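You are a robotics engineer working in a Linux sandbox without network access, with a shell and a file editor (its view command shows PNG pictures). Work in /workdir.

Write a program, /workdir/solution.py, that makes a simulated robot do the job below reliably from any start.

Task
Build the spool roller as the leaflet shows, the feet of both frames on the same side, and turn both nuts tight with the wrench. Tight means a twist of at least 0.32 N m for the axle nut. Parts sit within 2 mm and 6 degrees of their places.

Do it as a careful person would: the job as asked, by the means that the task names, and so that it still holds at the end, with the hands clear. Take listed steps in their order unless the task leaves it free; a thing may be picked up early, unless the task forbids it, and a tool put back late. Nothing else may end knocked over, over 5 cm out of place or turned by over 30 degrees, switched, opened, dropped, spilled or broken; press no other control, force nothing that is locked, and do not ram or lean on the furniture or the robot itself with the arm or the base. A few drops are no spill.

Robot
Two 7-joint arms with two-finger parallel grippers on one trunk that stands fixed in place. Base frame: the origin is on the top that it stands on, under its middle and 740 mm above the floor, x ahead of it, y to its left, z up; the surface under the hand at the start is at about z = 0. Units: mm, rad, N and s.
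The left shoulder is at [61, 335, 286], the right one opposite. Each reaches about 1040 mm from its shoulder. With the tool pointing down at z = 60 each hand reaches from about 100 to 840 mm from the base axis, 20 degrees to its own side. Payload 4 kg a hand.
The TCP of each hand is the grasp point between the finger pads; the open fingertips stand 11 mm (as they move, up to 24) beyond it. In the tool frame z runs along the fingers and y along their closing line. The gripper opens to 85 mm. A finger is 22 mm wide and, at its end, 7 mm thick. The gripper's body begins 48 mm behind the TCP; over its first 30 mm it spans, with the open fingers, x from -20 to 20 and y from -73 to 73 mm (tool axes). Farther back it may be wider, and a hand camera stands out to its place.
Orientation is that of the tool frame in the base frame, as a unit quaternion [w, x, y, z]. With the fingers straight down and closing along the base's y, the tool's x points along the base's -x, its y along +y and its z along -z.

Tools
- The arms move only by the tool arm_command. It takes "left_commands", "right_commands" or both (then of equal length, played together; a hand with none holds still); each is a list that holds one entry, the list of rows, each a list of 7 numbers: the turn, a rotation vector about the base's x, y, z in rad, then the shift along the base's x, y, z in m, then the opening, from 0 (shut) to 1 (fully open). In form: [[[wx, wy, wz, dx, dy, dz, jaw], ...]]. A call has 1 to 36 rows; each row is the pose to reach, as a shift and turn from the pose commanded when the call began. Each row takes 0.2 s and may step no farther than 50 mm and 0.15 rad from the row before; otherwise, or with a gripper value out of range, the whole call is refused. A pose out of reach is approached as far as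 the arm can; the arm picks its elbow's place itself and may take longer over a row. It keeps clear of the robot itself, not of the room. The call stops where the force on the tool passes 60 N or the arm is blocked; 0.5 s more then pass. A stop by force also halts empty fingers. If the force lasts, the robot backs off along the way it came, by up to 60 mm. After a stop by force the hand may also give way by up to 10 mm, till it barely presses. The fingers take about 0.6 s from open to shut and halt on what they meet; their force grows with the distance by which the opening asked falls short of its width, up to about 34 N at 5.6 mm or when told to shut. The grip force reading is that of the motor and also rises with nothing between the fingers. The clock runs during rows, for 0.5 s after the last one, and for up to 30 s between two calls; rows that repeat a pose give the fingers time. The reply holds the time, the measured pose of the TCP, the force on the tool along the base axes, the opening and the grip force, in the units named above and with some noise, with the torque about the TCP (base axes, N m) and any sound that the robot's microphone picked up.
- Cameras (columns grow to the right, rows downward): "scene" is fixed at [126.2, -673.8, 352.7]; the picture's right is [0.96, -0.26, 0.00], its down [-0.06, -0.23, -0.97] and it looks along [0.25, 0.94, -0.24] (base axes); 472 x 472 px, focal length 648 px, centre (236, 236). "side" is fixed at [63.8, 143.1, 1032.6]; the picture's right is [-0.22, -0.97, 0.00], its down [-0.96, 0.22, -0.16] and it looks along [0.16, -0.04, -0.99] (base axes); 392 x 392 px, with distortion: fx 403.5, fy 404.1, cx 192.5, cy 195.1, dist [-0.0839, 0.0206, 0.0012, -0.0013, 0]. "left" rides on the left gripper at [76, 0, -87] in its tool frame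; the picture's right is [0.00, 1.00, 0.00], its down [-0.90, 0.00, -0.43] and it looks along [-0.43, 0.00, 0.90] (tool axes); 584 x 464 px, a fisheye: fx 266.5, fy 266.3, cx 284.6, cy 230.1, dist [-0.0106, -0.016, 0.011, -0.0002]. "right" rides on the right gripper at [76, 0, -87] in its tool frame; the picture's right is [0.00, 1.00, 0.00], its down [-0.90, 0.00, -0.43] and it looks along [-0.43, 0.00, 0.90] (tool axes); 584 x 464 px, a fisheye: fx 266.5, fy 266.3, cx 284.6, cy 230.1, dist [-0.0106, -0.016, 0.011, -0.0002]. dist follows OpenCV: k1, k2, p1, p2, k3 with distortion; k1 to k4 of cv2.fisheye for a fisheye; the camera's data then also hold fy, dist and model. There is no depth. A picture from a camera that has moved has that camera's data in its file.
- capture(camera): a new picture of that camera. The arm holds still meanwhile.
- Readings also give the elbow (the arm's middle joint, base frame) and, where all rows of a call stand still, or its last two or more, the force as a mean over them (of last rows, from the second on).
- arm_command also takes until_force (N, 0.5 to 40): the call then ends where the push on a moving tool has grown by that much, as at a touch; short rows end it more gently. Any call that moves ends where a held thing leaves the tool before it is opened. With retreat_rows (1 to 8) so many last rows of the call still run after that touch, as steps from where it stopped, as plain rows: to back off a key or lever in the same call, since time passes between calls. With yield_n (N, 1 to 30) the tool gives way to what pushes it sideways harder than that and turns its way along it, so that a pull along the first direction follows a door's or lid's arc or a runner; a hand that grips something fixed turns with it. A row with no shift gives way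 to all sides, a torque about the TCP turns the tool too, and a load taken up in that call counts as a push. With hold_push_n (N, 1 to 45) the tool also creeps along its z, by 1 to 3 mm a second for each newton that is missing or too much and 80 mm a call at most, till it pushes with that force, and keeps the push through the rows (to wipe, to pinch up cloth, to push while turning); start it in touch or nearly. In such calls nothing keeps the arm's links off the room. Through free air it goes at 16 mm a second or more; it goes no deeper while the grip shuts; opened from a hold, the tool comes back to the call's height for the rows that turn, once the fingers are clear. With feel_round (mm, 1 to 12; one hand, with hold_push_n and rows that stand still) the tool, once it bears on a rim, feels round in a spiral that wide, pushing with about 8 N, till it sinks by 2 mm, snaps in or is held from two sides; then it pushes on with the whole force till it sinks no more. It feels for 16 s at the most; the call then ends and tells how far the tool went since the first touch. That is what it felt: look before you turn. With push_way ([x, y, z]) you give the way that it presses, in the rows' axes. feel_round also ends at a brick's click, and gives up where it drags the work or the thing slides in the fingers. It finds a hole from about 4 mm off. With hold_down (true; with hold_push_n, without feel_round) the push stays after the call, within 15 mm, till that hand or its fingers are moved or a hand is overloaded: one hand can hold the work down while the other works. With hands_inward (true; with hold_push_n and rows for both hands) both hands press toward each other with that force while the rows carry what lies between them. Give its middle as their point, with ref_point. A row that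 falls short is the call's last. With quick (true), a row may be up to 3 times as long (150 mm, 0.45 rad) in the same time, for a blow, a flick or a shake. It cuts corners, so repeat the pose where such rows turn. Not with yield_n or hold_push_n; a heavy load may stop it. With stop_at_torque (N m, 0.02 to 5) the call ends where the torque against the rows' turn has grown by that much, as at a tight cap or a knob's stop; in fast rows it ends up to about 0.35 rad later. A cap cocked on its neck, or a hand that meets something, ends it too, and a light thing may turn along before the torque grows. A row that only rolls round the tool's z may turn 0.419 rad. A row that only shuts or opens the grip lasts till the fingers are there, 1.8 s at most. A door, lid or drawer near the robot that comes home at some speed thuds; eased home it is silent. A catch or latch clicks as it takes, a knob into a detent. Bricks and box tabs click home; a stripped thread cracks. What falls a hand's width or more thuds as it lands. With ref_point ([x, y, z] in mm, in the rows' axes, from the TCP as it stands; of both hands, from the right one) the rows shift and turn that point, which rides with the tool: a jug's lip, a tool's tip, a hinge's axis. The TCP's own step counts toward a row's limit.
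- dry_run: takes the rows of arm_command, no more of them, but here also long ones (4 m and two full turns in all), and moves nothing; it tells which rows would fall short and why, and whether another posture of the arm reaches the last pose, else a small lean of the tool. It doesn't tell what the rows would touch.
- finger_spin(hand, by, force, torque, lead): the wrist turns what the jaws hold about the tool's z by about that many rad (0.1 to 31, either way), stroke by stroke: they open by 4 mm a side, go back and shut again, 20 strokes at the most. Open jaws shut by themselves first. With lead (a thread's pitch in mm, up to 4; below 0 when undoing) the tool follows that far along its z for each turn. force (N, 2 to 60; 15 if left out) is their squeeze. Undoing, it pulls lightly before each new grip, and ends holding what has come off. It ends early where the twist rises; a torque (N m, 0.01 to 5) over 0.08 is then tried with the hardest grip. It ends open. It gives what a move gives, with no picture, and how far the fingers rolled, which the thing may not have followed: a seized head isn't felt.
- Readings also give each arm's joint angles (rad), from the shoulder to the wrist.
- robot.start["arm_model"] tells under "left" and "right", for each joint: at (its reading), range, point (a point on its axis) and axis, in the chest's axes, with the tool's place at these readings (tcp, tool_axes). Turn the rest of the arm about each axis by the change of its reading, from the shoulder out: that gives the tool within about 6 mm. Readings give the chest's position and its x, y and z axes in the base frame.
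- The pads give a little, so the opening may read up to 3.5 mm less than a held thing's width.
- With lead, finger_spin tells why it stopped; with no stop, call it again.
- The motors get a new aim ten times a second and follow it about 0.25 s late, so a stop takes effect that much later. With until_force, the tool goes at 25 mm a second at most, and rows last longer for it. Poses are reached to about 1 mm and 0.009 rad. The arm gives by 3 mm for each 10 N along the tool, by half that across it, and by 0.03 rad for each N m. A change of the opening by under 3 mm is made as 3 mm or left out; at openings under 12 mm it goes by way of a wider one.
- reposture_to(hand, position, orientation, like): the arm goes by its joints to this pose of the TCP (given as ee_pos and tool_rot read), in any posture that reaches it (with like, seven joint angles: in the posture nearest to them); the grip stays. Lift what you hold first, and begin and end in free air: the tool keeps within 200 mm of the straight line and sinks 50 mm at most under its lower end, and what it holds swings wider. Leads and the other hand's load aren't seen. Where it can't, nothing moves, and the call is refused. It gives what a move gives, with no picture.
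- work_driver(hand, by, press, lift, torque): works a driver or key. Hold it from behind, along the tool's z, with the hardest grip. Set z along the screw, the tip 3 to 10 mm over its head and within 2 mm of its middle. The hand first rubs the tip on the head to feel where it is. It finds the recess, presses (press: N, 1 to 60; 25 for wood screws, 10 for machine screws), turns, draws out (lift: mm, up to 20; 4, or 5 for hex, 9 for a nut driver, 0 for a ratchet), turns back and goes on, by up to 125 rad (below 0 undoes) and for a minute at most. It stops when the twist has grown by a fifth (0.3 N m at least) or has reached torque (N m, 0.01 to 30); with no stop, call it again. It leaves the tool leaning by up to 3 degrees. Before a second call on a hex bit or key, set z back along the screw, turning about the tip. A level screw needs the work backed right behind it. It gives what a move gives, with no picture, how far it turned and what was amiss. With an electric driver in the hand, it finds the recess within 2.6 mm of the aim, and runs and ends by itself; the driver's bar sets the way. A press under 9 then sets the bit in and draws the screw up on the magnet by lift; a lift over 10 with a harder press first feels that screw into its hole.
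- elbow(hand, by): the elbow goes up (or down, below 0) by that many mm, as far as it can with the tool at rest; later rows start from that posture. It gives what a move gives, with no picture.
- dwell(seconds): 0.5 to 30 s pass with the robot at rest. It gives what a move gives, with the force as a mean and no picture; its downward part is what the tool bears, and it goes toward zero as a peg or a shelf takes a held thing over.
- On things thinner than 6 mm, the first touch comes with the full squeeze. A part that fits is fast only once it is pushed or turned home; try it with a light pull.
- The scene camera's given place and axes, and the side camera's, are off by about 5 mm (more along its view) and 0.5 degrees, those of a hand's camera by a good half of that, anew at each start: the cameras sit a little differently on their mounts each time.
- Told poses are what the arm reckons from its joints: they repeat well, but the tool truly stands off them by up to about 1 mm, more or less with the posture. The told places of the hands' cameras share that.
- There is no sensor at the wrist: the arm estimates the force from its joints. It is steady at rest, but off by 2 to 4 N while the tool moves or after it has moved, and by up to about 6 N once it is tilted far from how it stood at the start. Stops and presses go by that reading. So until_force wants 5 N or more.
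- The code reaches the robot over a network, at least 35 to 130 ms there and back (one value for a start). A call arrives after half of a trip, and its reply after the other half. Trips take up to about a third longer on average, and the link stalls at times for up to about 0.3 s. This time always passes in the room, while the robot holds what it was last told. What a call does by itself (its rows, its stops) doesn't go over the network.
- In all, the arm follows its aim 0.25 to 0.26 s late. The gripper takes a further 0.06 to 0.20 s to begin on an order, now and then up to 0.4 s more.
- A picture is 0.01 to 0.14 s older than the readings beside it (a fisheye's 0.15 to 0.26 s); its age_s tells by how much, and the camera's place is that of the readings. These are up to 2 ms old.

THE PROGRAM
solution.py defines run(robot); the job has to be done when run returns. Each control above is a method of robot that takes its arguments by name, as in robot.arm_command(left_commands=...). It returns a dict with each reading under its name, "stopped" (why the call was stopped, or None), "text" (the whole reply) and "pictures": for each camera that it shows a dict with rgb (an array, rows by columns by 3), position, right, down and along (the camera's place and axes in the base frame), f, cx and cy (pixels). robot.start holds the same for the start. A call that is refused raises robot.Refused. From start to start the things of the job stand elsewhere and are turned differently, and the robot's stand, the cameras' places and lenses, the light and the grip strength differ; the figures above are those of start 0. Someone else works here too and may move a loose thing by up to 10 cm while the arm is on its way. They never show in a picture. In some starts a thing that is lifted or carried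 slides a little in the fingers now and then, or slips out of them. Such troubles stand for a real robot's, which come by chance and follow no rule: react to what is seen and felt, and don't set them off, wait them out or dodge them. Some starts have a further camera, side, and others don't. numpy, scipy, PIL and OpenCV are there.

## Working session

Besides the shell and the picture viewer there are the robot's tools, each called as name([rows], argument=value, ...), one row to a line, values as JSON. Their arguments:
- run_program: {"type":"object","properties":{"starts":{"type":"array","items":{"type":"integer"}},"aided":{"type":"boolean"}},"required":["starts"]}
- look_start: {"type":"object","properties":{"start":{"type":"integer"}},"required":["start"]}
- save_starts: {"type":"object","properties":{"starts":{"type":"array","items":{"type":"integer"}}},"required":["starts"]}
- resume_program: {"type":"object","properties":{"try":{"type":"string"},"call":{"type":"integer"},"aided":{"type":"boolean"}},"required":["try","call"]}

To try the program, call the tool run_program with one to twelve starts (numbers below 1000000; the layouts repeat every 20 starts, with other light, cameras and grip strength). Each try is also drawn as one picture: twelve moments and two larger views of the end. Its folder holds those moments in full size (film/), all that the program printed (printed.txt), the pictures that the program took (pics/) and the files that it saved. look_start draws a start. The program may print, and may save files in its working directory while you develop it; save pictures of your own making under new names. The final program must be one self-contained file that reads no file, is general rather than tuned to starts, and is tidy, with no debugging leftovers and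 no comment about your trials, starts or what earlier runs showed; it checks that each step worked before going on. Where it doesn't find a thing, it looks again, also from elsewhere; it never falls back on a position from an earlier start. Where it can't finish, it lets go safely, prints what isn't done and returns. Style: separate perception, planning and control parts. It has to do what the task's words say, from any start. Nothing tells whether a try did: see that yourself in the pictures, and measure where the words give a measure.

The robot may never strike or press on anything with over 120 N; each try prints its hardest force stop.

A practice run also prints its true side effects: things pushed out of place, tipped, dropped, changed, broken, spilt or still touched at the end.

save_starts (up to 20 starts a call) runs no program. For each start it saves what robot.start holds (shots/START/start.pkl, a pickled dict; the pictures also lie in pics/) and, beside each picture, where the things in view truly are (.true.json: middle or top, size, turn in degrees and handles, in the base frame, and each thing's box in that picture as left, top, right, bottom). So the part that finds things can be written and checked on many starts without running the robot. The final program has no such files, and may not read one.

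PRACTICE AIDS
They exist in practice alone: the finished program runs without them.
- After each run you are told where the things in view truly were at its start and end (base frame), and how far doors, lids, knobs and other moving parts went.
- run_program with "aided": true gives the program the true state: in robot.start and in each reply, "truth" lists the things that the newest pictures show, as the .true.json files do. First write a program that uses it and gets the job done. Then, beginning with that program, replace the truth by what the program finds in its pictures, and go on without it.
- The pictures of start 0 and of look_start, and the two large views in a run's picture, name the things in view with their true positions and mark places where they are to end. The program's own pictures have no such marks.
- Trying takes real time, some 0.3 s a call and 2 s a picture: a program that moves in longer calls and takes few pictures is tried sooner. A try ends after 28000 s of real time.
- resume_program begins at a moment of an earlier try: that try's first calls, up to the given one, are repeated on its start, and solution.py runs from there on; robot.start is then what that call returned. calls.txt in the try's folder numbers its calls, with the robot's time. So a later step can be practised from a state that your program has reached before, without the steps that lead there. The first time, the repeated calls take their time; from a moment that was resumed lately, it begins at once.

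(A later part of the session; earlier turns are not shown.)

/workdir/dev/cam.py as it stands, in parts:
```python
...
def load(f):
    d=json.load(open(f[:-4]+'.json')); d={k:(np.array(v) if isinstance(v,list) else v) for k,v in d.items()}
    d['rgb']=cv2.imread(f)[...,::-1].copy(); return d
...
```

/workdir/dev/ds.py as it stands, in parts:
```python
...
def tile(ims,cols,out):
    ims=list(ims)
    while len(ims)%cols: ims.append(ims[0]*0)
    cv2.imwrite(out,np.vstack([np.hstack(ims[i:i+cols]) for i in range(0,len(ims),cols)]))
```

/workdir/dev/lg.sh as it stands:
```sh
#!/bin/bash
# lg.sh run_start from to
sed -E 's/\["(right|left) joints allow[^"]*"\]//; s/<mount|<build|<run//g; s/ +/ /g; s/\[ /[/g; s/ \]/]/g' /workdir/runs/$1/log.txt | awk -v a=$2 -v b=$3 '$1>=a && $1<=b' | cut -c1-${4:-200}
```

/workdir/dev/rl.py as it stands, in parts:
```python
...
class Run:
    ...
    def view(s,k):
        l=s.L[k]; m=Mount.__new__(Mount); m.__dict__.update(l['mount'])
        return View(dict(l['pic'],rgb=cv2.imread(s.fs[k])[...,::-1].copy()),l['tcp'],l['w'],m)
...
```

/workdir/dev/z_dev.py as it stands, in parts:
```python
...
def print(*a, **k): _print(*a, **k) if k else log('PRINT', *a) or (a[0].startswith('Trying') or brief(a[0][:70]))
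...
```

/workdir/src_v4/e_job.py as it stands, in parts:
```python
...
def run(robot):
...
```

```bash
cd /workdir && sed -n 1,283p src/a_geometry.py | grep -n -i -E -A32 "^JAW|def spanner_head" | cut -c1-170 | head -120; cat dev/rl.py; cat dev/ds.py | head -60
```

```text
142:def spanner_head(thick):
143-    """The open jaw, or only its upper face: the origin lies where a nut sits in it, and x points out of it."""
144-    pieces = []
145-    for flat in np.array([90, 150, 210, 270]) * DEG:        # it lies behind four flats of the nut
146-        angles = flat + np.linspace(-1, 1, 11) * np.arccos((6.85 + 1.5 * np.cos(flat)) / 15)
147-        outline = 15 * np.c_[np.cos(angles), np.sin(angles)] - [1.5, 0]
148-        pieces.append(Prism(np.minimum(outline, [11.0, np.inf]), -2.5 if thick else 2.5, 2.5))
149-    return pieces
150-
151-
152-def spanner(thick):
153-    stations = [(8, 5.8), (30, 5.2), (70, 5.6), (110, 6.8), (138, 9.4)]
154-    pieces = [(on_handle([(a, -p), (b, -q), (b, q), (a, p)]), 2) for (a, p), (b, q) in zip(stations, stations[1:])]
155-    pieces.append((on_handle(circle(10.4, 24)[:, :2]), 4.5))
156-    return [Prism(outline, -half if thick else half, half) for outline, half in pieces] + spanner_head(thick)
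157-
158-
159-@dataclass(eq=False)
160-class Kind:
161-    name: str
162-    colour: str             # the colour feature that sets it off
163-    seen: list              # the prisms that show this colour
164-    solid: list             # the prisms that take up room
165-    height: float = 0.0
166-    width: float = 0.0      # between the fingers
167-    holders: tuple = ()     # where the board has a peg or rest for it: x, y, height of its middle, yaw
168-    holes: tuple = ()       # rims in its upper face inside which the colour ends
169-    covers: tuple = ()      # those of its solid prisms that may hide the coloured ones
170-
171-    @cached_property
172-    def corners(self):
173-        return np.vstack([prism.corners for prism in self.solid])
174-
--
180:JAW_PLACE = np.array([150.0, 2.0])      # from the middle of the spanner's ring, along and across its handle
181:JAW_ANGLE = 15 * DEG
182-
183-AXLES = [disc(4, 4, 108, x, corners=12) for x in AXLE_X]
184-NEST = [box(x, y, (-4, 3)) for x, y in (((-31, 31), (4.3, 12)), ((-31, 31), (-22, -14.3)),
185-                                        ((64.3, 72), (-13, 10)), ((-72, -64.3), (-13, 10)))]
186-SPOOL = [disc(18, -34, -30), disc(15, -30, 30), disc(18, 30, 34)]
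187-AXLE_FRAME = Kind("axle frame", "teal", frame_plate(), frame_plate() + AXLES + NEST, 8, covers=(*AXLES, *NEST))
188-SIDE_FRAME = Kind("side frame", "blue", frame_plate(), frame_plate(), 8, 18, ((200, 75, 28, 0),))
189-SPACER = Kind("spacer", "yellow", [disc(6.5, -4, 4)], [disc(6.5, -4, 4)], 8, 13,
190-              tuple((x, -74.5, 18, 0) for x in (-135.5, -180, -224.5, -269)))
191-ROLLER = Kind("roller", "orange", SPOOL, SPOOL, 68, 36)
192-BEARING = Kind("bearing", "red", [disc(9.1, 3.5, 3.5)], [disc(11, -3.5, 3.5)], 7, 22,
193-               tuple((x, -15, 22.5, 0) for x in (-118, -168, -218, -268)), (disc(6.1, 3.5, 3.5),))
194-NUT = Kind("nut", "steel", [disc(7.5, 3.25, 3.25, corners=6)], [disc(7.5, -3.25, 3.25, corners=6)], 6.5, 13,
195-           tuple((x, 0, 25.25, 30 * DEG) for x in (150, 205)))
196-SPANNER = Kind("spanner", "steel", spanner(False), spanner(True), 9, 13.5, ((269, -67, 28, JAW_ANGLE),),
197-               (disc(7.2, 4.5, 4.5, *on_handle([0, 0])),))
198-PLANK = box((-300, 300), (-110, 110), (-7, 7))
199-FIXTURES = ([disc(3.5, 7, 18, x, y, 8) for x, y, *_ in BEARING.holders + NUT.holders]
200-            + [disc(3.5, 7, 15, x, y, 8) for x, y, *_ in SPACER.holders]
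201-            + [box((x - 5, x + 5), (-81, -55), (7, 19)) for x in (160, 228)]
202-            + [box((x - 5, x + 5), (57, 83), (7, 17)) for x in (178, 222)])
203-BOARD = Kind("board", "wood", [PLANK], [PLANK, *FIXTURES], BOARD_TOP)
204-
205-# The leaflet's steps: each kind of part with the height of its middle, and where along the frame it goes.
206-STEPS = [(SPACER, 26.0, AXLE_X), (BEARING, 33.5, AXLE_X), (ROLLER, 65.0, AXLE_X), (BEARING, 96.5, AXLE_X),
207-         (SPACER, 104.0, AXLE_X), (SIDE_FRAME, 112.0, (0.0,)), (NUT, 119.25, AXLE_X)]
208-
209-
210-@dataclass(eq=False)
211-class Body:
212-    kind: Kind
213-    place: np.ndarray
"""reload looks of a real run"""
from ds import *
S=globals(); src(S,'a-e')
KINDS={k.name:k for k in (AXLE_FRAME,SIDE_FRAME,SPACER,ROLLER,BEARING,NUT,SPANNER,BOARD)}
def body(s): return s and Body(KINDS[s[0]],s[1].copy(),s[2].copy(),s[3])
class Run:
    def __init__(s,name):
        s.d='/workdir/runs/'+name; s.L=pickle.load(open(s.d+'/looks.pkl','rb')); s.st=int(name.split('start')[1])
        fs=sorted(glob.glob(s.d+'/pics/*.png'),key=lambda f:int(os.path.basename(f).split('_')[0])); s.fs=[f for f in fs if not os.path.basename(f).startswith('000_')]
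    def view(s,k):
        l=s.L[k]; m=Mount.__new__(Mount); m.__dict__.update(l['mount'])
        return View(dict(l['pic'],rgb=cv2.imread(s.fs[k])[...,::-1].copy()),l['tcp'],l['w'],m)
    def scene(s,k):
        l=s.L[k]; sc=Scene(); sc.frame,sc.board=body(l['frame']),body(l['board']); sc.loose=[body(b) for b in l['loose']]; sc.mounted=[body(b) for b in l['mounted']]
        sc.leaflet=l['leaflet'] and Slope(**l['leaflet']); return sc
    def held(s,k): return body(s.L[k]['held'])
    def planner(s,k):
        st=pickle.load(open(f'/workdir/shots/{s.st%20}/start.pkl','rb'))
        class R: start=st
        arms=[Arm(R,h) for h in('right','left')]
        for a in arms: a.calibrated=True; a.roll=np.pi; a.resting=a.side!=s.L[k]['side']
        return Planner(s.scene(k),arms)
    def truth(s,k,name): return [t for t in s.L[k]['truth'] if name in t['name']]
import json,glob,pickle,sys,os,numpy as np,cv2
sys.path.insert(0,'/workdir/dev')
from cam import load
np.set_printoptions(precision=2,suppress=True,linewidth=200)
def src(g,parts='ab'):
    for f in sorted(glob.glob('/workdir/src/[%s]_*.py'%parts)): exec(compile(open(f).read(),f,'exec'),g)
def views008(S,st,run='008'):
    d=f'/workdir/runs/{run}_start{st}'
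    caps=[json.loads(l) for l in open(d+'/caps.jsonl')]
    fs=sorted(glob.glob(d+'/pics/*_right.png'))[1:]
    m=S['Mount'](load(fs[0]),np.array(caps[0]['p']),np.array(caps[0]['R']))
    V=[S['View'](load(f),c['p'],c['w'],m) for c,f in zip(caps,fs)]
    tr={}
    if os.path.exists(d+'/truth.pkl'):
        for t in pickle.load(open(d+'/truth.pkl','rb')):
            for x in (t or []): tr[(x['name'],tuple(x['centre']))]=x
    return m,V,list(tr.values())
def draw(S,view,bodies,scale=3,others=(),crop=None):
    im=cv2.resize(view.rgb[...,::-1].copy(),None,fx=scale,fy=scale,interpolation=cv2.INTER_CUBIC)
    for b in bodies:
        e=S['find_edges'](b,view,[o for o in others if o is not b],2)
        for p,q,s in zip(view.project(b.to_world(e.points)),e.found,e.strength):
            cv2.circle(im,tuple(np.round((p+.5)*scale-.5).astype(int)),1,(0,0,255) if s>.5 else (0,0,0),-1)
    if crop is not None:
        c=((view.project(np.array(crop[0],float))+.5)*scale).astype(int); h=crop[1]
        im=cv2.copyMakeBorder(im,h,h,h,h,0)[max(c[1],0):max(c[1],0)+2*h,max(c[0],0):max(c[0],0)+2*h]
        if im.shape[:2]!=(2*h,2*h): im=np.zeros((2*h,2*h,3),np.uint8)
    return im
def tile(ims,cols,out):
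    ims=list(ims)
    while len(ims)%cols: ims.append(ims[0]*0)
    cv2.imwrite(out,np.vstack([np.hstack(ims[i:i+cols]) for i in range(0,len(ims),cols)]))
```

```bash
cd /workdir/dev && cat > t46.py <<'E'
from rl import *
ims=[]
for st,pick in (('164',None),('172',None),('175',None)):
    r=Run('013_start'+st)
    ks=[k for k,l in enumerate(r.L) if 'stroke' in l['why']]
    k0=ks[0]; run=[k for i,k in enumerate(ks) if k==k0+i]
    for k in (k0-1,run[-2],run[-1],run[-1]+1):
        v=r.view(k); ims.append(cv2.resize(v.rgb[90:400,120:450,::-1].copy(),None,fx=1.25,fy=1.25,interpolation=cv2.INTER_CUBIC))
tile(ims,4,'o.png')
E
python3 t46.py
```

```text
(no output)
```

View /workdir/dev/o.png

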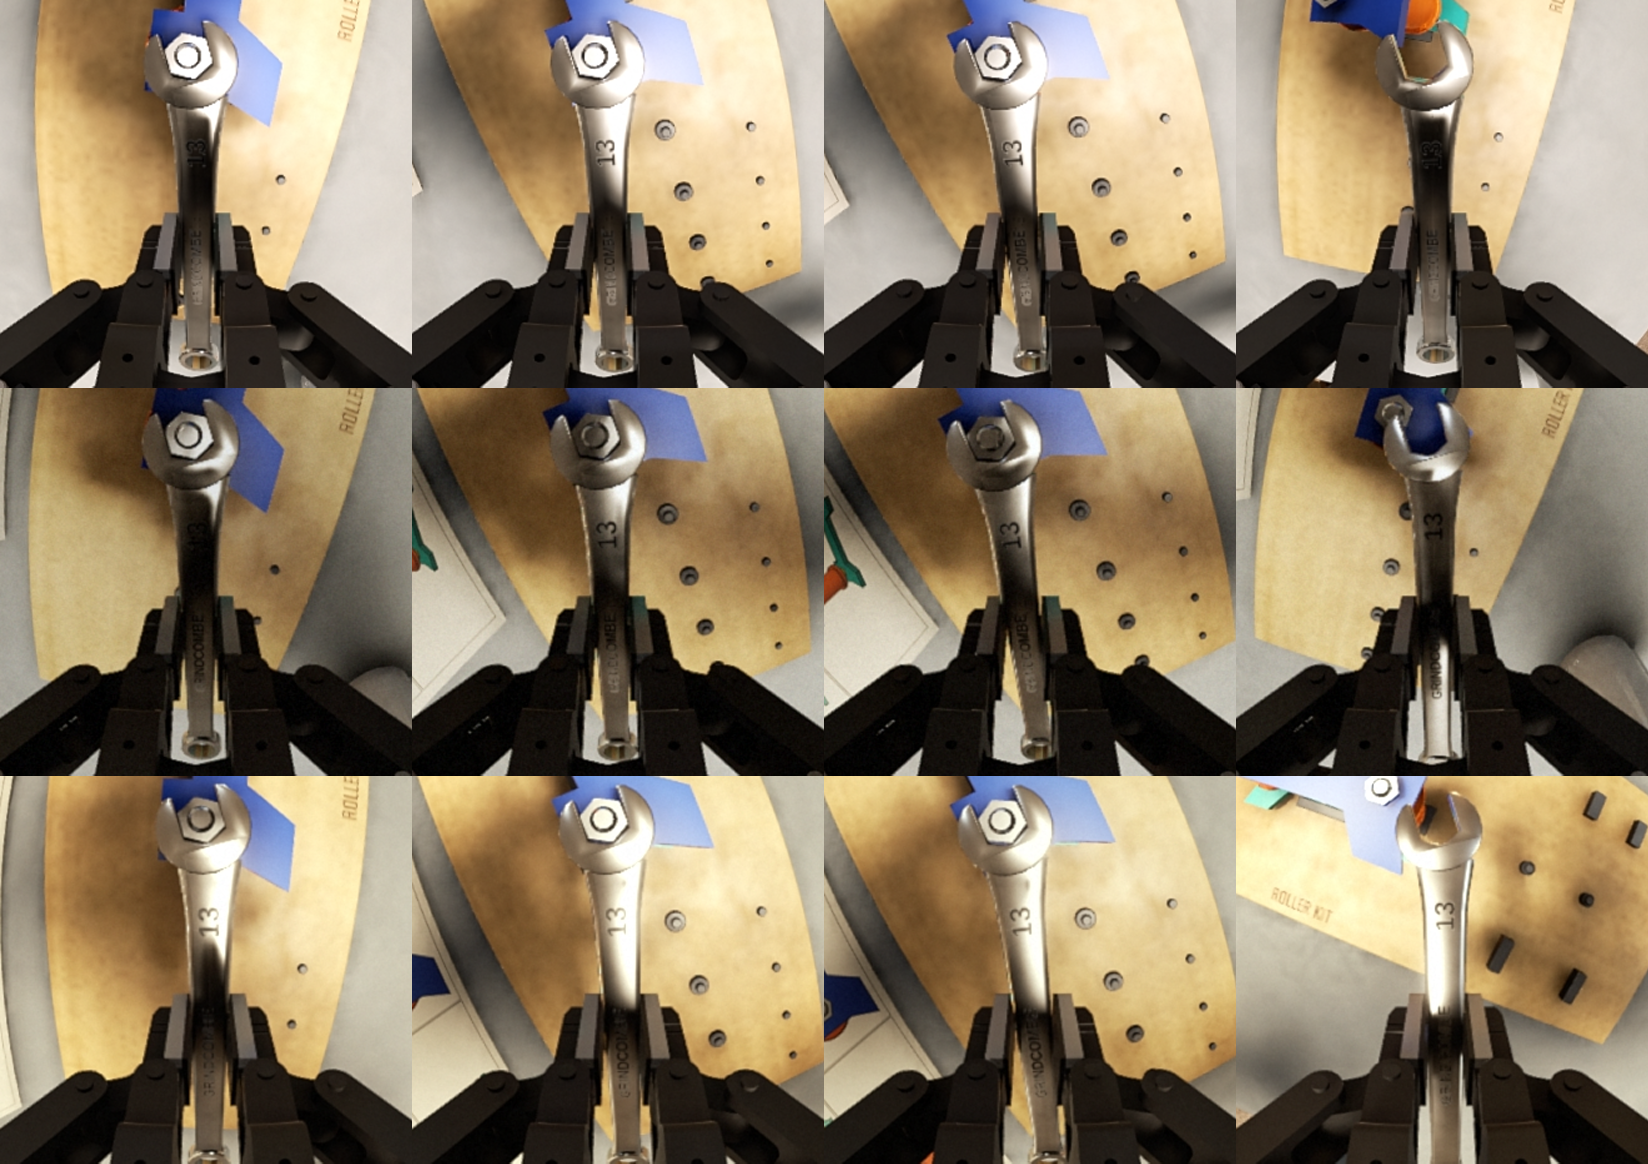

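```bash
cd /workdir && grep -E "##" runs/013_start168/log.txt | tail -32 | tr '\n' ' ' | sed -E 's/ +/ /g'; echo; ./dev/lg.sh 013_start168 1100 1200 260 | grep -v -E "^ *[0-9.]+ (look|TWIST)|twist_at|look_at_jaw<" | sed -E 's/W[0-9]+$//; s/<tighten<tighten_both//; s/<attempt//' | cut -c1-200 | tail -62
```

```text
 558.1 ## h1.2 562.1 ## |rside 574.5 ## HAND2.0 584.6 ## h0.1 589.0 ## |rnut 604.7 ## HAND2.1 632.3 ## n7.5 695.5 ## spin41 708.8 ## n4.3 780.6 ## spin25S 794.9 ## n0.7 799.8 ## |rnut 842.1 ## n7.1 905.3 ## spin39 918.8 ## n4.2 990.5 ## spin25S 1004.7 ## n0.9 1056.2 ## |lspan 1120.5 ## TIGHT0.75 1143.7 ## OFF 1163.8 ## OFF 1177.2 ## OFF 1197.2 ## OFF 1213.5 ## OFF 1229.7 ## OFF 1313.7 ## flat0.10 1350.7 ## [the spanner slipped out of the fingers] 1395.5 ## [found no way to look there] 1440.1 ## [found no way to look there] 1484.6 ## [found no way to look there] 1529.3 ## [found no way to look there] 1529.3 ## ABORT 
1139.8 FOLLOW back 21.0 True top [253.51 56.13 112.15] -90.8 s0.80 miss [0.46 -0.56 0.15] jaw [258.13 -14.41 120.87] 106.0
1139.8 FACTS follow side[244. 56. 111.] y-91 t5 nut[255. 106. 120.] y58 t0 nut[252. 6. 120.] y76 t0 spanner[264. -87. 121.] y92 t0 axle[244. 56. 70.] y-91 t0
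1141.0 l go<slide_on [264.7 -81.1 136.7] y-88.5 t0.2 r303 d [-0.1 -1.2 -0.1] F [0.3 -1.8 -1.1] T [0.03 0.14 -0.16] w 13.6 
1142.7 l slide_on [263.7 -76.4 138.6] y-88.5 t0.2 r303 d [0.6 -2.3 1.8] F [0.7 -4.4 1.4] T [-0.06 0.04 -0.23] w 13.6 
1143.7 in_hand [70.07 -5.78 15.93] -> [70.07 -5.78 15.93] yaw-15.0 spanner [256.27 -6.37 122.75] up s0.52 truth-est [2.92 0.8 -0.75] tilt 1
1143.7 FOLLOW back 11 False top [254.07 59.15 112.15] -92.8 s0.48 miss [5.44 -0.12 -1.99] jaw [256.13 -6.36 122.86] 106.5
1143.7 FACTS follow side[245. 60. 114.] y-92 t1 nut[255. 110. 120.] y58 t2 nut[253. 10. 124.] y76 t2 spanner[263. -79. 122.] y92 t1 axle[245. 59. 72.] y-91 t2
1143.7 ## OFF
1146.3 l tighten<tighten_both<<genexpr> [268.9 -94.2 136.9] y-88.5 t0.3 r304 d [-0.1 0.1 0.1] F [0.1 0.6 -0.4] T [-0.09 0.16 -0.06] w 13.6 
1152.1 l travel<line_up [315.8 6.3 170.9] y-248.8 t0.1 r156 d [0.1 -0.4 0.2] F [1.6 -0.4 0.8] T [-0.12 0.26 -0.08] w 13.6 
1155.3 l travel<line_up [326.3 59.2 170.1] y30.9 t-0.1 r78 d [-0.2 0.4 -0.3] F [0.4 0.5 -1.1] T [-0.12 0.11 -0.19] w 13.6 
1156.4 in_hand [70.07 -5.78 15.93] -> [70.07 -5.78 15.93] yaw-15.0 spanner [269.19 18.22 154.1] up s0.52 truth-est [-2.2 2.28 -0.28] tilt 1
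1156.4 refit True axle frame [253.53 56.76 18.15] up s0.80 truth-est [0.47 0.07 -0.15] tilt 0 yaw -91.05
1156.4 nut_on_frame (array([252.81, 6.62, 119.4]), np.float64(-13.8))
1156.4 LINE_UP top [253.49 56.78 112.15] -91.0 s0.84 nut [252.81 6.62 119.4] -133.8 held [70.07 -5.78 15.93]
1156.4 FACTS line_up side[245. 57. 111.] y-91 t5 nut[255. 107. 120.] y59 t0 nut[253. 7. 120.] y77 t0 spanner[329. 60. 154.] y-148 t1 axle[245. 57. 70.] y-91 t0
1158.8 l go<slide_on [324.1 63.3 137.] y30.9 t-0.1 r79 d [-0.2 0.3 0.2] F [-0.3 0.7 0.1] T [-0.12 0.03 -0.13] w 13.6 
1159.9 in_hand [70.07 -5.78 15.93] -> [70.07 -5.78 15.93] yaw-15.0 spanner [267.1 22.21 121.19] up s0.52 truth-est [-3.11 1.28 -0.38] tilt 1
1159.9 FOLLOW back 21.0 True top [253.48 56.85 112.15] -91.0 s0.79 miss [0.15 0.67 -0.17] jaw [267.04 22.32 121.13] -134.1
1159.9 FACTS follow side[245. 57. 111.] y-91 t5 nut[255. 107. 120.] y59 t0 nut[253. 7. 120.] y77 t0 spanner[326. 63. 121.] y-148 t1 axle[245. 57. 70.] y-91 t0
1161.1 l go<slide_on [321.7 59.9 136.8] y31.0 t-0.1 r80 d [-0.2 0.1 -0.] F [1. 0.6 0.3] T [-0.08 0.23 -0.21] w 13.6 
1162.7 l slide_on [317.6 55.2 137.] y31.0 t-0.1 r80 d [-0.1 -0.3 0.2] F [1.2 1.5 0.6] T [-0.29 0.2 -0.06] w 13.6 
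1163.8 in_hand [70.07 -5.78 15.93] -> [70.07 -5.78 15.93] yaw-15.0 spanner [260.99 13.96 121.06] up s0.52 truth-est [-2.91 1.39 -0.18] tilt 1
1163.8 FOLLOW back 11 False top [249.77 56.31 112.15] -92.0 s0.72 miss [3.55 -3.62 -0.03] jaw [260.91 14.1 120.97] -134.0
1163.8 FACTS follow side[241. 56. 112.] y-92 t6 nut[252. 106. 121.] y58 t2 nut[248. 6. 121.] y76 t2 spanner[320. 55. 121.] y-148 t1 axle[243. 56. 71.] y-92 t2
1163.8 ## OFF
1166.4 l tighten<tighten_both<<genexpr> [332.2 70.6 136.4] y31.4 t-0.1 r77 d [-0.1 0. -0.4] F [0.4 0. -1.] T [-0.05 0.11 -0.07] w 13.6 
1168.3 l travel<line_up [326.7 60. 170.5] y31.4 t-0.1 r78 d [0.5 -0.1 0.1] F [1.3 1.5 -0.9] T [-0.37 0.27 -0.13] w 13.6 
1169.4 in_hand [70.07 -5.78 15.93] -> [70.07 -5.78 15.93] yaw-15.0 spanner [269.9 18.58 154.63] up s0.52 truth-est [-2.61 2.44 -0.77] tilt 1
1169.4 refit True axle frame [253.35 56.57 18.15] up s0.78 truth-est [0.65 0.12 -0.15] tilt 0 yaw -91.99
1169.4 nut_on_frame (array([251.81, 6.4 , 119.4]), np.float64(-14.4))
1169.4 LINE_UP top [253.31 56.54 112.15] -92.0 s0.82 nut [251.81 6.4 119.4] -134.4 held [70.07 -5.78 15.93]
1169.4 FACTS line_up side[244. 57. 111.] y-92 t5 nut[255. 106. 120.] y58 t0 nut[252. 7. 120.] y76 t0 spanner[329. 61. 154.] y-148 t1 axle[245. 57. 70.] y-92 t0
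1171.7 l go<slide_on [323.6 61.8 136.7] y30.4 t-0.0 r78 d [-0.3 -0.2 -0.1] F [0.1 0.2 -0.4] T [-0.06 0.01 -0.09] w 13.6 
1172.8 in_hand [70.07 -5.78 15.93] -> [70.07 -5.78 15.93] yaw-15.0 spanner [266.18 21.27 120.96] up s0.52 truth-est [-2.56 1.8 -1.06] tilt 1
1172.8 FOLLOW back 21.0 True top [253.16 56.6 112.15] -91.9 s0.79 miss [-0.23 0.09 0.18] jaw [266.21 21.3 120.79] -134.6
1172.8 FACTS follow side[244. 57. 111.] y-92 t5 nut[255. 106. 120.] y58 t0 nut[252. 7. 120.] y76 t0 spanner[326. 62. 120.] y-149 t1 axle[245. 57. 70.] y-92 t0
1174.0 l go<slide_on [321.6 59.6 136.5] y30.4 t-0.1 r79 d [1. -0. -0.3] F [2.4 1.2 -0.3] T [-0.03 0.28 0.03] w 13.6 
1176.1 l slide_on [316.8 55.4 137.5] y30.5 t0.3 r80 d [0.4 0.1 0.7] F [1.9 1.4 -0.1] T [0.02 0.16 -0.1] w 13.6 
1177.2 in_hand [70.07 -5.78 15.93] -> [70.07 -5.78 15.93] yaw-15.0 spanner [259.64 14.07 121.71] up s0.52 truth-est [-2.73 1.55 -0.46] tilt 1
1177.2 FOLLOW back 11 False top [248.01 56.31 112.15] -91.8 s0.67 miss [3.73 -3.8 -0.66] jaw [259.68 14.08 121.54] -134.1
1177.2 FACTS follow side[239. 56. 113.] y-92 t7 nut[250. 106. 121.] y58 t3 nut[247. 6. 122.] y76 t3 spanner[319. 55. 121.] y-148 t1 axle[242. 56. 71.] y-92 t3
1177.2 ## OFF
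1179.6 l tighten<tighten_both<<genexpr> [331. 70.2 137.4] y30.6 t0.3 r76 d [-0. -0.2 0.6] F [0.8 1.3 -0.2] T [-0.26 0.15 -0.12] w 13.6 
1185.5 l travel<line_up [293.8 -33.2 170.4] y-169.4 t0.2 r231 d [0.4 0.2 -0.2] F [-0.3 1.4 -0.6] T [-0.38 0.11 -0.22] w 13.6 
1188.7 l travel<line_up [259.5 -84. 170.2] y-89.4 t0.2 r306 d [-0.5 -0.1 -0.2] F [1.1 1.4 -1.1] T [-0.19 0.35 -0.06] w 13.6 
1189.8 in_hand [70.07 -5.78 15.93] -> [70.07 -5.78 15.93] yaw-15.0 spanner [252.87 -13.99 154.43] up s0.52 truth-est [2.22 2.46 -2.46] tilt 1
1189.8 refit True axle frame [253.68 56.77 18.15] up s0.68 truth-est [0.32 -0.01 -0.15] tilt 0 yaw -91.55
1189.8 nut_on_frame (array([252.31, 6.8 , 119.4]), np.float64(-14.7))
1189.8 LINE_UP top [253.61 56.81 112.15] -91.5 s0.79 nut [252.31 6.8 119.4] 105.3 held [70.07 -5.78 15.93]
1189.8 FACTS line_up side[244. 57. 111.] y-92 t5 nut[255. 106. 120.] y58 t0 nut[252. 6. 120.] y76 t0 spanner[258. -85. 152.] y91 t1 axle[245. 57. 70.] y-92 t0
1192.2 l go<slide_on [264.1 -83.6 136.4] y-89.8 t0.2 r303 d [0.1 -0.1 -0.4] F [1.4 0.5 -0.9] T [-0.14 0.21 -0.11] w 13.6 
1193.3 in_hand [70.07 -5.78 15.93] -> [70.07 -5.78 15.93] yaw-15.0 spanner [258.16 -13.54 120.64] up s0.52 truth-est [2.55 3.03 -2.66] tilt 1
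1193.3 FOLLOW back 21.0 True top [253.61 56.88 112.15] -91.6 s0.80 miss [0.24 0.49 0.1] jaw [258.22 -13.5 120.76] 105.2
1193.3 FACTS follow side[244. 57. 112.] y-92 t3 nut[255. 106. 120.] y58 t0 nut[252. 6. 120.] y76 t0 spanner[263. -84. 118.] y91 t1 axle[245. 57. 70.] y-92 t0
1194.5 l go<slide_on [262.1 -80.5 137.4] y-89.8 t0.2 r303 d [-0.5 -0.9 0.6] F [0.4 -3.2 -1.3] T [0.09 0.03 0.01] w 13.6 
1196.1 l slide_on [261.2 -76.1 138.3] y-89.8 t0.1 r303 d [0.2 -2.3 1.5] F [1.1 -5.1 0.5] T [0.14 0.16 -0.06] w 13.6 
1197.2 in_hand [70.07 -5.78 15.93] -> [70.07 -5.78 15.93] yaw-15.0 spanner [255.2 -6.06 122.32] up s0.52 truth-est [2.53 2.55 -2.46] tilt 1
1197.2 FOLLOW back 11 False top [254.1 61.88 112.15] -92.7 s0.59 miss [7.21 -1.33 -1.57] jaw [255.22 -6.03 122.46] 105.2
1197.2 FACTS follow side[245. 63. 114.] y-92 t1 nut[255. 112. 120.] y58 t1 nut[252. 13. 123.] y76 t1 spanner[260. -77. 120.] y91 t1 axle[245. 62. 72.] y-92 t1
1197.2 ## OFF
1199.8 l tighten<tighten_both<<genexpr> [266.6 -93.5 136.7] y-89.8 t0.2 r304 d [0.1 0.6 -0.1] F [1.7 0.9 0.6] T [-0.22 0.39 -0.13] w 13.6 
```

```bash
cd /workdir && head -20 runs/013_start166/log.txt | sed -E 's/ +/ /g' | cut -c1-330; echo; grep -n -B3 -m2 "fell short" runs/013_start165/log.txt | sed -E 's/ +/ /g' | cut -c1-420
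```

```text
 0.0 r run<run<<module> [ 427.9 -335.2 303.7] y0.0 t0.0 r314 d [0. 0. 0.] F [0. 0. 0.] T [0. 0. 0.] w 85.1 W0
 0.0 l run<run<<module> [543.3 -10.6 285.7] y-0.1 t-0.1 r40 d [0. 0. 0.] F [0. 0. 0.] T [0. 0. 0.] w 85.1 W0
 5.6 l rest<use<survey<build [436. 456.2 476.4] y-196.7 t-0.1 r139 d [-0.6 0.5 -0.2] F [-0.6 -1.5 -2.5] T [ 0.29 0.07 -0.16] w 85.1 ["left joints allow a turn about the tool's z of: [2.443, -4.189]"] W5
 7.8 l rest<use<survey<build [333.2 524.1 519.9] y-144.8 t0.0 r175 d [ 0.1 0.1 -0.1] F [-1.4 -4.7 -2.9] T [0.75 0. 0.1 ] w 85.1 ["left joints allow a turn about the tool's z of: [2.967, -3.142]"] W7
 8.8 r go<survey<build<run [ 427.6 -335.1 340.3] y0.0 t0.0 r316 d [-0.3 0.1 0.3] F [ 0.2 -0.7 0.6] T [ 0.06 -0.03 -0.2 ] w 85.1 ["right joints allow a turn about the tool's z of: [6.109, -1.047]"] W7
 10.6 r survey<build<run<run [ 400.2 -169.9 340.5] y-15.1 t-0.0 r288 d [0.2 0.1 0.5] F [ 0.7 -0.6 -0.2] T [ 0.2 0.24 -0.18] w 85.1 ["right joints allow a turn about the tool's z of: [5.411, -1.745]"] W9
 11.7 r survey<build<run<run [ 400.2 -170.2 340.4] y-14.9 t-0.0 r289 d [ 0.2 -0.2 0.4] F [ 0.7 -0.5 -0.2] T [ 0.19 0.25 -0.18] w 85.1 W10
 11.7 look 0
 14.0 r survey<build<run<run [402.8 -35.6 340.5] y0.7 t-0.3 r282 d [ 2.8 -15.6 0.5] F [ 0.1 0.4 -0.5] T [ 0.04 0.17 -0.1 ] w 85.1 ['right hand out of reach, approached as far as the arm can: row 5 (row 5: joint 1 at its end (1 is at the shoulder); short by 16.0 mm and 0.035 rad)', "right joints allow a turn about the tool's z of
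 14.0 PRINT Not done: the right arm fell short of its pose.
 14.0 ## Not done: the right arm fell short of its pose.
 19.4 r rest<withdraw<run<run [ 407.1 -429.5 477.5] y-162.9 t0.3 r204 d [0.1 0.5 0.8] F [0.9 0. 0.3] T [ 0.05 0.29 -0.19] w 85.1 ["right joints allow a turn about the tool's z of: [3.665, -3.142]"] W17
 21.6 r rest<withdraw<run<run [ 335.1 -516.2 519.8] y-215.1 t0.4 r176 d [ 0.1 0.3 -0.2] F [ 0.5 -0.1 -0.4] T [-0.08 0.12 0.03] w 85.1 ["right joints allow a turn about the tool's z of: [2.967, -3.491]"] W19

592- 978.8 l look_from<calibrate<use<take [355.8 98.7 224.7] y0.2 t0.1 r64 d [ 0. -0.4 -0.3] F [ 0.3 3.1 -0.7] T [-0.31 0.05 0.05] w 85.2 ['head pan, tilt: [0.094, 1.054]'] W3543
593- 978.8 look 53
594- 980.9 l travel<look_from<calibrate<use [364. 30.9 225.1] y0.2 t0.1 r89 d [ 8.3 101.8 0.1] F [ 1. 2.8 -0.6] T [-0.47 0.15 -0.11] w 85.2 ['left hand out of reach, approached as far as the arm can: row 3 (row 3: joint 1 at its end (1 is at the shoulder); short by 31.0 mm and 0.0 rad)', "left joints allow a turn about the tool's z of: [1.571, -4.712]", 'head pan, tilt: [0.094, 1.054]'] W3546
595: 980.9 ## [the left arm fell short of its pose]
596: 980.9 PRINT Trying again: the left arm fell short of its pose.
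```

```bash
cd /workdir && python3 - <<'E'
import pickle,numpy as np
np.set_printoptions(precision=2,suppress=True,linewidth=200)
for s in range(20):
    st=pickle.load(open(f'shots/{s}/start.pkl','rb'))
    if s==0:
        for h in ('left','right'): print(h,st['arm_model'][h]['range'])
        print([k for k in st])
    print(s,'R',np.array(st['right_joint angles']),np.array(st['right_ee_pos']).round(),'L',np.array(st['left_joint angles']),np.array(st['left_ee_pos']).round(), np.array(st['arm_model']['right']['range'])[0])
E
sed -n 585,625p runs/013_start165/log.txt | sed -E 's/ +/ /g; s/F \[.*w 8/w 8/; s/"left joints allow[^"]*"//' | cut -c1-300; head -30 runs/013_start166/calls.txt | cut -c1-200
```

```text
left [[-3.05433, 3.05433], [-2.19911, 2.19911], [-3.05433, 3.05433], [0.03491, 2.53073], [-3.05433, 3.05433], [-2.04204, 2.04204], [-3.05433, 3.05433]]
right [[-3.05433, 3.05433], [-2.19911, 2.19911], [-3.05433, 3.05433], [0.03491, 2.53073], [-3.05433, 3.05433], [-2.04204, 2.04204], [-3.05433, 3.05433]]
['stopped', 'text', 't', 'left_ee_pos', 'left_tool_rot', 'left_wrist_force', 'left_wrist_torque', 'left_gripper_width', 'left_finger_force', 'left_joint angles', 'left_elbow', 'right_ee_pos', 'right_tool_rot', 'right_wrist_force', 'right_wrist_torque', 'right_gripper_width', 'right_finger_force', 'right_joint angles', 'right_elbow', 'chest position', 'chest axes', 'pictures', 'arm_model']
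0 R [ 0.8   0.38 -0.01  1.49  0.    1.26  2.33] [376.  -1. 272.] L [ 0.12  0.17  0.63  1.59 -0.1   1.42 -2.62] [406. 478. 341.] [-3.05  3.05]
1 R [-0.1   0.33 -0.75  1.49  0.22  1.42  2.49] [ 433. -157.  329.] L [ 0.21  0.13 -0.46  1.54  0.06  1.49  2.48] [353. 128. 370.] [-3.05  3.05]
2 R [-0.32  0.33 -0.99  1.45  0.27  1.51  2.48] [ 423. -179.  359.] L [-0.1   0.36 -0.73  1.62  0.25  1.26  2.46] [432. 159. 276.] [-3.05  3.05]
3 R [ 0.84  0.36  0.05  1.37 -0.02  1.42  2.35] [376.   1. 322.] L [ 0.03  0.07  0.39  1.62 -0.03  1.46 -2.78] [386. 439. 361.] [-3.05  3.05]
4 R [-0.01  0.38 -0.65  1.62  0.24  1.22  2.45] [ 437. -144.  263.] L [ 0.06  0.29 -0.52  1.44  0.14  1.45  2.56] [434. 151. 343.] [-3.05  3.05]
5 R [ 0.47  0.21 -0.27  1.44  0.06  1.5   2.4 ] [368. -79. 364.] L [-0.82  0.55 -1.67  1.71  0.55  1.5   2.24] [388. 247. 320.] [-3.05  3.05]
6 R [-0.04  0.49  0.67  1.41 -0.3   1.35 -2.43] [ 496. -541.  275.] L [ 0.82  0.54  0.23  0.92 -0.12  1.69  2.5 ] [460. -17. 373.] [-3.05  3.05]
7 R [ 0.92  0.41  0.09  1.18 -0.04  1.54  2.31] [374.  39. 353.] L [ 0.24  0.17  0.79  1.52 -0.12  1.5  -2.59] [404. 479. 367.] [-3.05  3.05]
8 R [ 0.92  0.43  0.07  1.17 -0.03  1.54  2.29] [374.  45. 351.] L [ 0.19  0.22  0.75  1.49 -0.15  1.49 -2.59] [426. 477. 358.] [-3.05  3.05]
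9 R [-0.56  0.37 -1.26  1.55  0.35  1.48  2.42] [ 411. -205.  343.] L [ 0.26  0.43 -0.46  1.42  0.19  1.34  2.42] [452.  82. 289.] [-3.05  3.05]
10 R [-0.39  0.32 -1.03  1.54  0.28  1.43  2.49] [ 419. -190.  337.] L [-0.03  0.31 -0.64  1.51  0.19  1.38  2.52] [433. 155. 320.] [-3.05  3.05]
11 R [-0.19  0.29 -0.8   1.46  0.21  1.48  2.53] [ 426. -173.  354.] L [ 0.41  0.2  -0.3   1.54  0.06  1.41  2.42] [365.  91. 339.] [-3.05  3.05]
12 R [0.84 0.4  0.   1.31 0.   1.43 2.3 ] [375.  24. 321.] L [ 1.77 -0.46  1.15  1.8   0.41  1.55  2.46] [346. 303. 352.] [-3.05  3.05]
13 R [-0.36  0.58 -1.08  1.4   0.5   1.46  2.44] [ 500. -211.  300.] L [-0.25  0.41 -1.05  1.41  0.35  1.53  2.36] [434. 153. 354.] [-3.05  3.05]
14 R [-0.6   0.61 -1.37  1.44  0.59  1.56  2.41] [ 479. -258.  327.] L [-0.07  0.22 -0.54  1.61  0.12  1.34  2.65] [418. 193. 316.] [-3.05  3.05]
15 R [-0.42  0.59 -1.1   1.51  0.53  1.37  2.42] [ 495. -225.  271.] L [ 0.15  0.31 -0.43  1.51  0.13  1.34  2.55] [438. 141. 307.] [-3.05  3.05]
16 R [-0.73  0.31 -1.35  1.53  0.3   1.54  2.52] [ 397. -232.  372.] L [ 0.17  0.43 -0.54  1.51  0.23  1.26  2.4 ] [449. 100. 266.] [-3.05  3.05]
17 R [ 0.5   0.23 -0.26  1.43  0.06  1.49  2.39] [370. -70. 361.] L [ 0.59  0.5   1.09  1.56 -0.45  1.36 -2.6 ] [502. 376. 275.] [-3.05  3.05]
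18 R [ 0.76  0.3  -0.01  1.33  0.    1.51  2.38] [375. -26. 361.] L [ 0.4   0.3   0.86  1.44 -0.23  1.51 -2.68] [465. 420. 357.] [-3.05  3.05]
19 R [ 0.76  0.28  0.02  1.36 -0.01  1.5   2.4 ] [374. -36. 359.] L [ 0.49  0.39  1.09  1.4  -0.34  1.56 -2.57] [476. 426. 359.] [-3.05  3.05]
 961.3 ## n-0.1
 966.8 r rest<use<take<fetch [ 329.7 -524.4 519.9] y-214.9 t0.1 r187 d [-0.1 0.2 -0.1] F [ 1.7 -1.2 0.2] T [ 0.25 0.25 -0.2 ] w 23.2 ["right joints allow a turn about the tool's z of: [3.491, -2.967]", 'head pan, tilt: [0.094, 1.054]'] W3531
 972.3 l travel<look_from<calibrate<use [352.7 320.6 260.3] y52.1 t0.2 r51 d [-0. -0.7 -0.1] w 85.2 [, 'head pan, tilt: [0.094, 1.054]'] W3536
 973.9 l travel<look_from<calibrate<use [345.6 297. 225.1] y29.8 t0.1 r42 d [-0. -0.1 0.1] w 85.2 [, 'head pan, tilt: [0.094, 1.054]'] W3537
 975.0 l look_from<calibrate<use<take [345.6 296.9 225.2] y29.8 t0.1 r42 d [-0. -0.2 0.2] w 85.2 ['head pan, tilt: [0.094, 1.054]'] W3538
 975.0 look 52
 977.6 l travel<look_from<calibrate<use [355.7 98.5 224.6] y0.2 t0.1 r64 d [-0.1 -0.6 -0.4] w 85.2 [, 'head pan, tilt: [0.094, 1.054]'] W3542
 978.8 l look_from<calibrate<use<take [355.8 98.7 224.7] y0.2 t0.1 r64 d [ 0. -0.4 -0.3] w 85.2 ['head pan, tilt: [0.094, 1.054]'] W3543
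 978.8 look 53
 980.9 l travel<look_from<calibrate<use [364. 30.9 225.1] y0.2 t0.1 r89 d [ 8.3 101.8 0.1] w 85.2 ['left hand out of reach, approached as far as the arm can: row 3 (row 3: joint 1 at its end (1 is at the shoulder); short by 31.0 mm and 0.0 rad)', , 'head pan, tilt: [0.094, 1.054]'] W3546
 980.9 ## [the left arm fell short of its pose]
 980.9 PRINT Trying again: the left arm fell short of its pose.
 981.7 l nudge<grip<release<free_hand [363.9 31.2 225.2] y0.2 t0.1 r89 d [-0.1 0.3 0.1] w 85.2 [, 'head pan, tilt: [0.094, 1.054]'] W3546
 982.7 l go<rise<clear_axle<free_hand [363.9 31.2 225.2] y0.2 t0.1 r90 d [-0.1 0.3 0. ] w 85.2 [, 'head pan, tilt: [0.094, 1.054]'] W3547
 984.7 l travel<take<fetch<tighten_both [364.4 31.2 225.2] y0.2 t0.1 r90 d [127.8 221.4 104.8] F [ 1.7 2.2 -0.6] T [-0.3 0.2 0.01] w 22.0 ['left hand out of reach, approached as far as the arm can: row 1 (row 1: joint 1 at its end (1 is at the shoulder); short by 20.0 mm and 0.122 rad)', , 'head pan
 984.7 ## [the left arm fell short of its pose]
 984.7 PRINT Trying again: the left arm fell short of its pose.
 985.7 l nudge<grip<release<free_hand [364.4 31.2 225.1] y0.2 t0.1 r90 d [ 0. 0. -0.1] F [ 1.7 2.2 -0.6] T [-0.32 0.2 0.02] w 32.8 [, 'head pan, tilt: [0.094, 1.054]'] W3551
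 986.7 l go<rise<clear_axle<free_hand [364.4 31.2 225.1] y0.2 t0.1 r90 d [0. 0. 0.] F [ 1.8 2.3 -0.6] T [-0.31 0.21 0.02] w 32.8 [, 'head pan, tilt: [0.094, 1.054]'] W3551
 988.8 l travel<take<fetch<tighten_both [365.3 30.2 225.1] y0.7 t0.1 r93 d [128.7 220.4 104.7] F [-1.2 2.6 0.7] T [-0.38 -0.2 0.02] w 22.0 ['left hand out of reach, approached as far as the arm can: row 1 (row 1: joint 1 at its end (1 is at the shoulder); short by 20.0 mm and 0.122 rad)', , 'head pa
 988.8 ## [the left arm fell short of its pose]
 988.8 PRINT Trying again: the left arm fell short of its pose.
 989.8 l nudge<grip<release<free_hand [365.4 30.2 225.1] y0.7 t0.1 r93 d [0.1 0. 0. ] F [-1.2 2.7 0.7] T [-0.37 -0.19 0.02] w 32.8 [, 'head pan, tilt: [0.094, 1.054]'] W3555
 990.8 l go<rise<clear_axle<free_hand [365.4 30.3 225.2] y0.7 t0.1 r92 d [0.1 0.1 0.1] F [-0.1 3.3 0.1] T [-0.48 -0.05 0.01] w 32.8 [, 'head pan, tilt: [0.094, 1.054]'] W3556
 992.8 l travel<take<fetch<tighten_both [366.4 28.8 225.4] y1.6 t-0.2 r93 d [129.8 219. 105. ] F [1. 2.3 0.5] T [-0.27 0.14 -0.03] w 22.0 ['left hand out of reach, approached as far as the arm can: row 1 (row 1: joint 1 at its end (1 is at the shoulder); short by 20.0 mm and 0.122 rad)', , 'head pan
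 992.8 ## [the left arm fell short of its pose]
 992.8 PRINT Trying again: the left arm fell short of its pose.
 993.8 l nudge<grip<release<free_hand [366.4 28.8 225.3] y1.6 t-0.2 r93 d [ 0. -0. -0.1] F [1.1 2.3 0.5] T [-0.27 0.16 -0.04] w 32.8 [, 'head pan, tilt: [0.094, 1.054]'] W3559
 994.9 l go<rise<clear_axle<free_hand [367.3 30.4 225.5] y1.6 t-0.2 r93 d [0.9 1.6 0.2] F [-1. 3.6 -0.6] T [-0.35 -0.16 -0.08] w 32.8 [, 'head pan, tilt: [0.094, 1.054]'] W3560
 995.8 l go<rise<clear_axle<free_hand [367.2 30.5 225.5] y1.6 t-0.2 r93 d [0.8 1.7 0.2] F [-1. 3.6 -0.6] T [-0.36 -0.15 -0.07] w 32.8 ['left hand out of reach, approached as far as the arm can: row 1 (row 1: joint 1 at its end (1 is at the shoulder); short by 3.0 mm and 0.0 rad)', , 'head pan, tilt:
 997.8 l travel<take<fetch<tighten_both [367.2 29.4 225.6] y2.1 t-0.2 r94 d [130.6 219.6 105.2] F [-1.6 3.7 0.4] T [-0.4 -0.27 -0.04] w 22.0 ['left hand out of reach, approached as far as the arm can: row 1 (row 1: joint 1 at its end (1 is at the shoulder); short by 19.0 mm and 0.122 rad)', , 'head 
 997.8 ## [the left arm fell short of its pose]
 997.8 PRINT Trying again: the left arm fell short of its pose.
 999.0 l nudge<grip<release<free_hand [367.1 29.4 225.6] y2.1 t-0.2 r94 d [-0.1 -0. 0. ] F [-1.8 3.6 0.4] T [-0.39 -0.31 -0.03] w 32.8 [, 'head pan, tilt: [0.094, 1.054]'] W3565
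1000.0 l go<rise<clear_axle<free_hand [367.5 29.8 226.2] y2.1 t-0.2 r92 d [0.3 0.4 0.6] F [ 0.3 2.3 -0.2] T [-0.17 0.05 -0.01] w 32.8 [, 'head pan, tilt: [0.094, 1.054]'] W3566
1001.6 l travel<take<fetch<tighten_both [367.5 29.7 226. ] y2.1 t-0.2 r92 d [130.9 219.9 105.6] F [ 0.3 2.2 -0.3] T [-0.15 0.04 -0.01] w 22.0 ['left hand out of reach, approached as far as the arm can: row 1 (row 1: joint 1 at its end (1 is at the shoulder); short by 20.0 mm and 0.122 rad)', , 'head
1001.6 ## [the left arm fell short of its pose]
1001.6 ## ABORT
1 5.6 s arm_command
2 7.8 s arm_command
3 8.8 s arm_command
4 10.6 s arm_command
5 11.7 s dwell
6 11.8 s capture
7 14.0 s arm_command
8 19.4 s arm_command
9 21.6 s arm_command
```

```bash
cd /workdir && grep -l "joint 1 at its end" runs/*/log.txt runs/*/printed.txt 2>/dev/null; grep -h -o -E "out of reach[^]]*" runs/01[0-3]*/log.txt | sed -E 's/row [0-9]+//g; s/short by.*//' | sort | uniq -c | sort -rn | head; ls runs/013_start166/ runs/013_start166/pics; cat runs/013_start166/pics/001_right.json | head -c 1500
```

```text
runs/013_start165/log.txt
runs/013_start166/log.txt
     16 out of reach, approached as far as the arm can:  (: the arm would meet the other arm; 
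      8 out of reach, approached as far as the arm can:  (: joint 1 at its end (1 is at the shoulder); 
runs/013_start166/:
calls.txt
film
film.png
log.txt
looks.pkl
pics
printed.txt
solution.py

runs/013_start166/pics:
000_left.json
000_left.png
000_right.json
000_right.png
000_scene.json
000_scene.png
000_side.json
000_side.png
008_right.json
008_right.pngcat: runs/013_start166/pics/001_right.json: No such file or directory
```

save_starts(starts=[165,166,164,167,168,169,170,171,172,173,174,175,152,153,154,155,156,157,158,159])

```text
shots/165: start.pkl, pics/000_scene.true.json, pics/000_right.true.json, pics/000_left.true.json, pics/000_side.true.json
shots/166: start.pkl, pics/000_scene.true.json, pics/000_right.true.json, pics/000_left.true.json, pics/000_side.true.json
shots/164: start.pkl, pics/000_scene.true.json, pics/000_right.true.json, pics/000_left.true.json, pics/000_side.true.json
shots/167: start.pkl, pics/000_scene.true.json, pics/000_right.true.json, pics/000_left.true.json, pics/000_side.true.json
shots/168: start.pkl, pics/000_scene.true.json, pics/000_right.true.json, pics/000_left.true.json, pics/000_side.true.json
shots/169: start.pkl, pics/000_scene.true.json, pics/000_right.true.json, pics/000_left.true.json, pics/000_side.true.json
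shots/170: start.pkl, pics/000_scene.true.json, pics/000_right.true.json, pics/000_left.true.json, pics/000_side.true.json
shots/171: start.pkl, pics/000_scene.true.json, pics/000_right.true.json, pics/000_left.true.json, pics/000_side.true.json
shots/172: start.pkl, pics/000_scene.true.json, pics/000_right.true.json, pics/000_left.true.json, pics/000_side.true.json
shots/173: start.pkl, pics/000_scene.true.json, pics/000_right.true.json, pics/000_left.true.json, pics/000_side.true.json
shots/174: start.pkl, pics/000_scene.true.json, pics/000_right.true.json, pics/000_left.true.json, pics/000_side.true.json
shots/175: start.pkl, pics/000_scene.true.json, pics/000_right.true.json, pics/000_left.true.json, pics/000_side.true.json
shots/152: start.pkl, pics/000_scene.true.json, pics/000_right.true.json, pics/000_left.true.json, pics/000_side.true.json
shots/153: start.pkl, pics/000_scene.true.json, pics/000_right.true.json, pics/000_left.true.json, pics/000_side.true.json
shots/154: start.pkl, pics/000_scene.true.json, pics/000_right.true.json, pics/000_left.true.json, pics/000_side.true.json
shots/155: start.pkl, pics/000_scene.true.json, pics/000_right.true.json, pics/000_left.true.json, pics/000_side.true.json
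shots/156: start.pkl, pics/000_scene.true.json, pics/000_right.true.json, pics/000_left.true.json, pics/000_side.true.json
shots/157: start.pkl, pics/000_scene.true.json, pics/000_right.true.json, pics/000_left.true.json, pics/000_side.true.json
shots/158: start.pkl, pics/000_scene.true.json, pics/000_right.true.json, pics/000_left.true.json, pics/000_side.true.json
shots/159: start.pkl, pics/000_scene.true.json, pics/000_right.true.json, pics/000_left.true.json, pics/000_side.true.json
```

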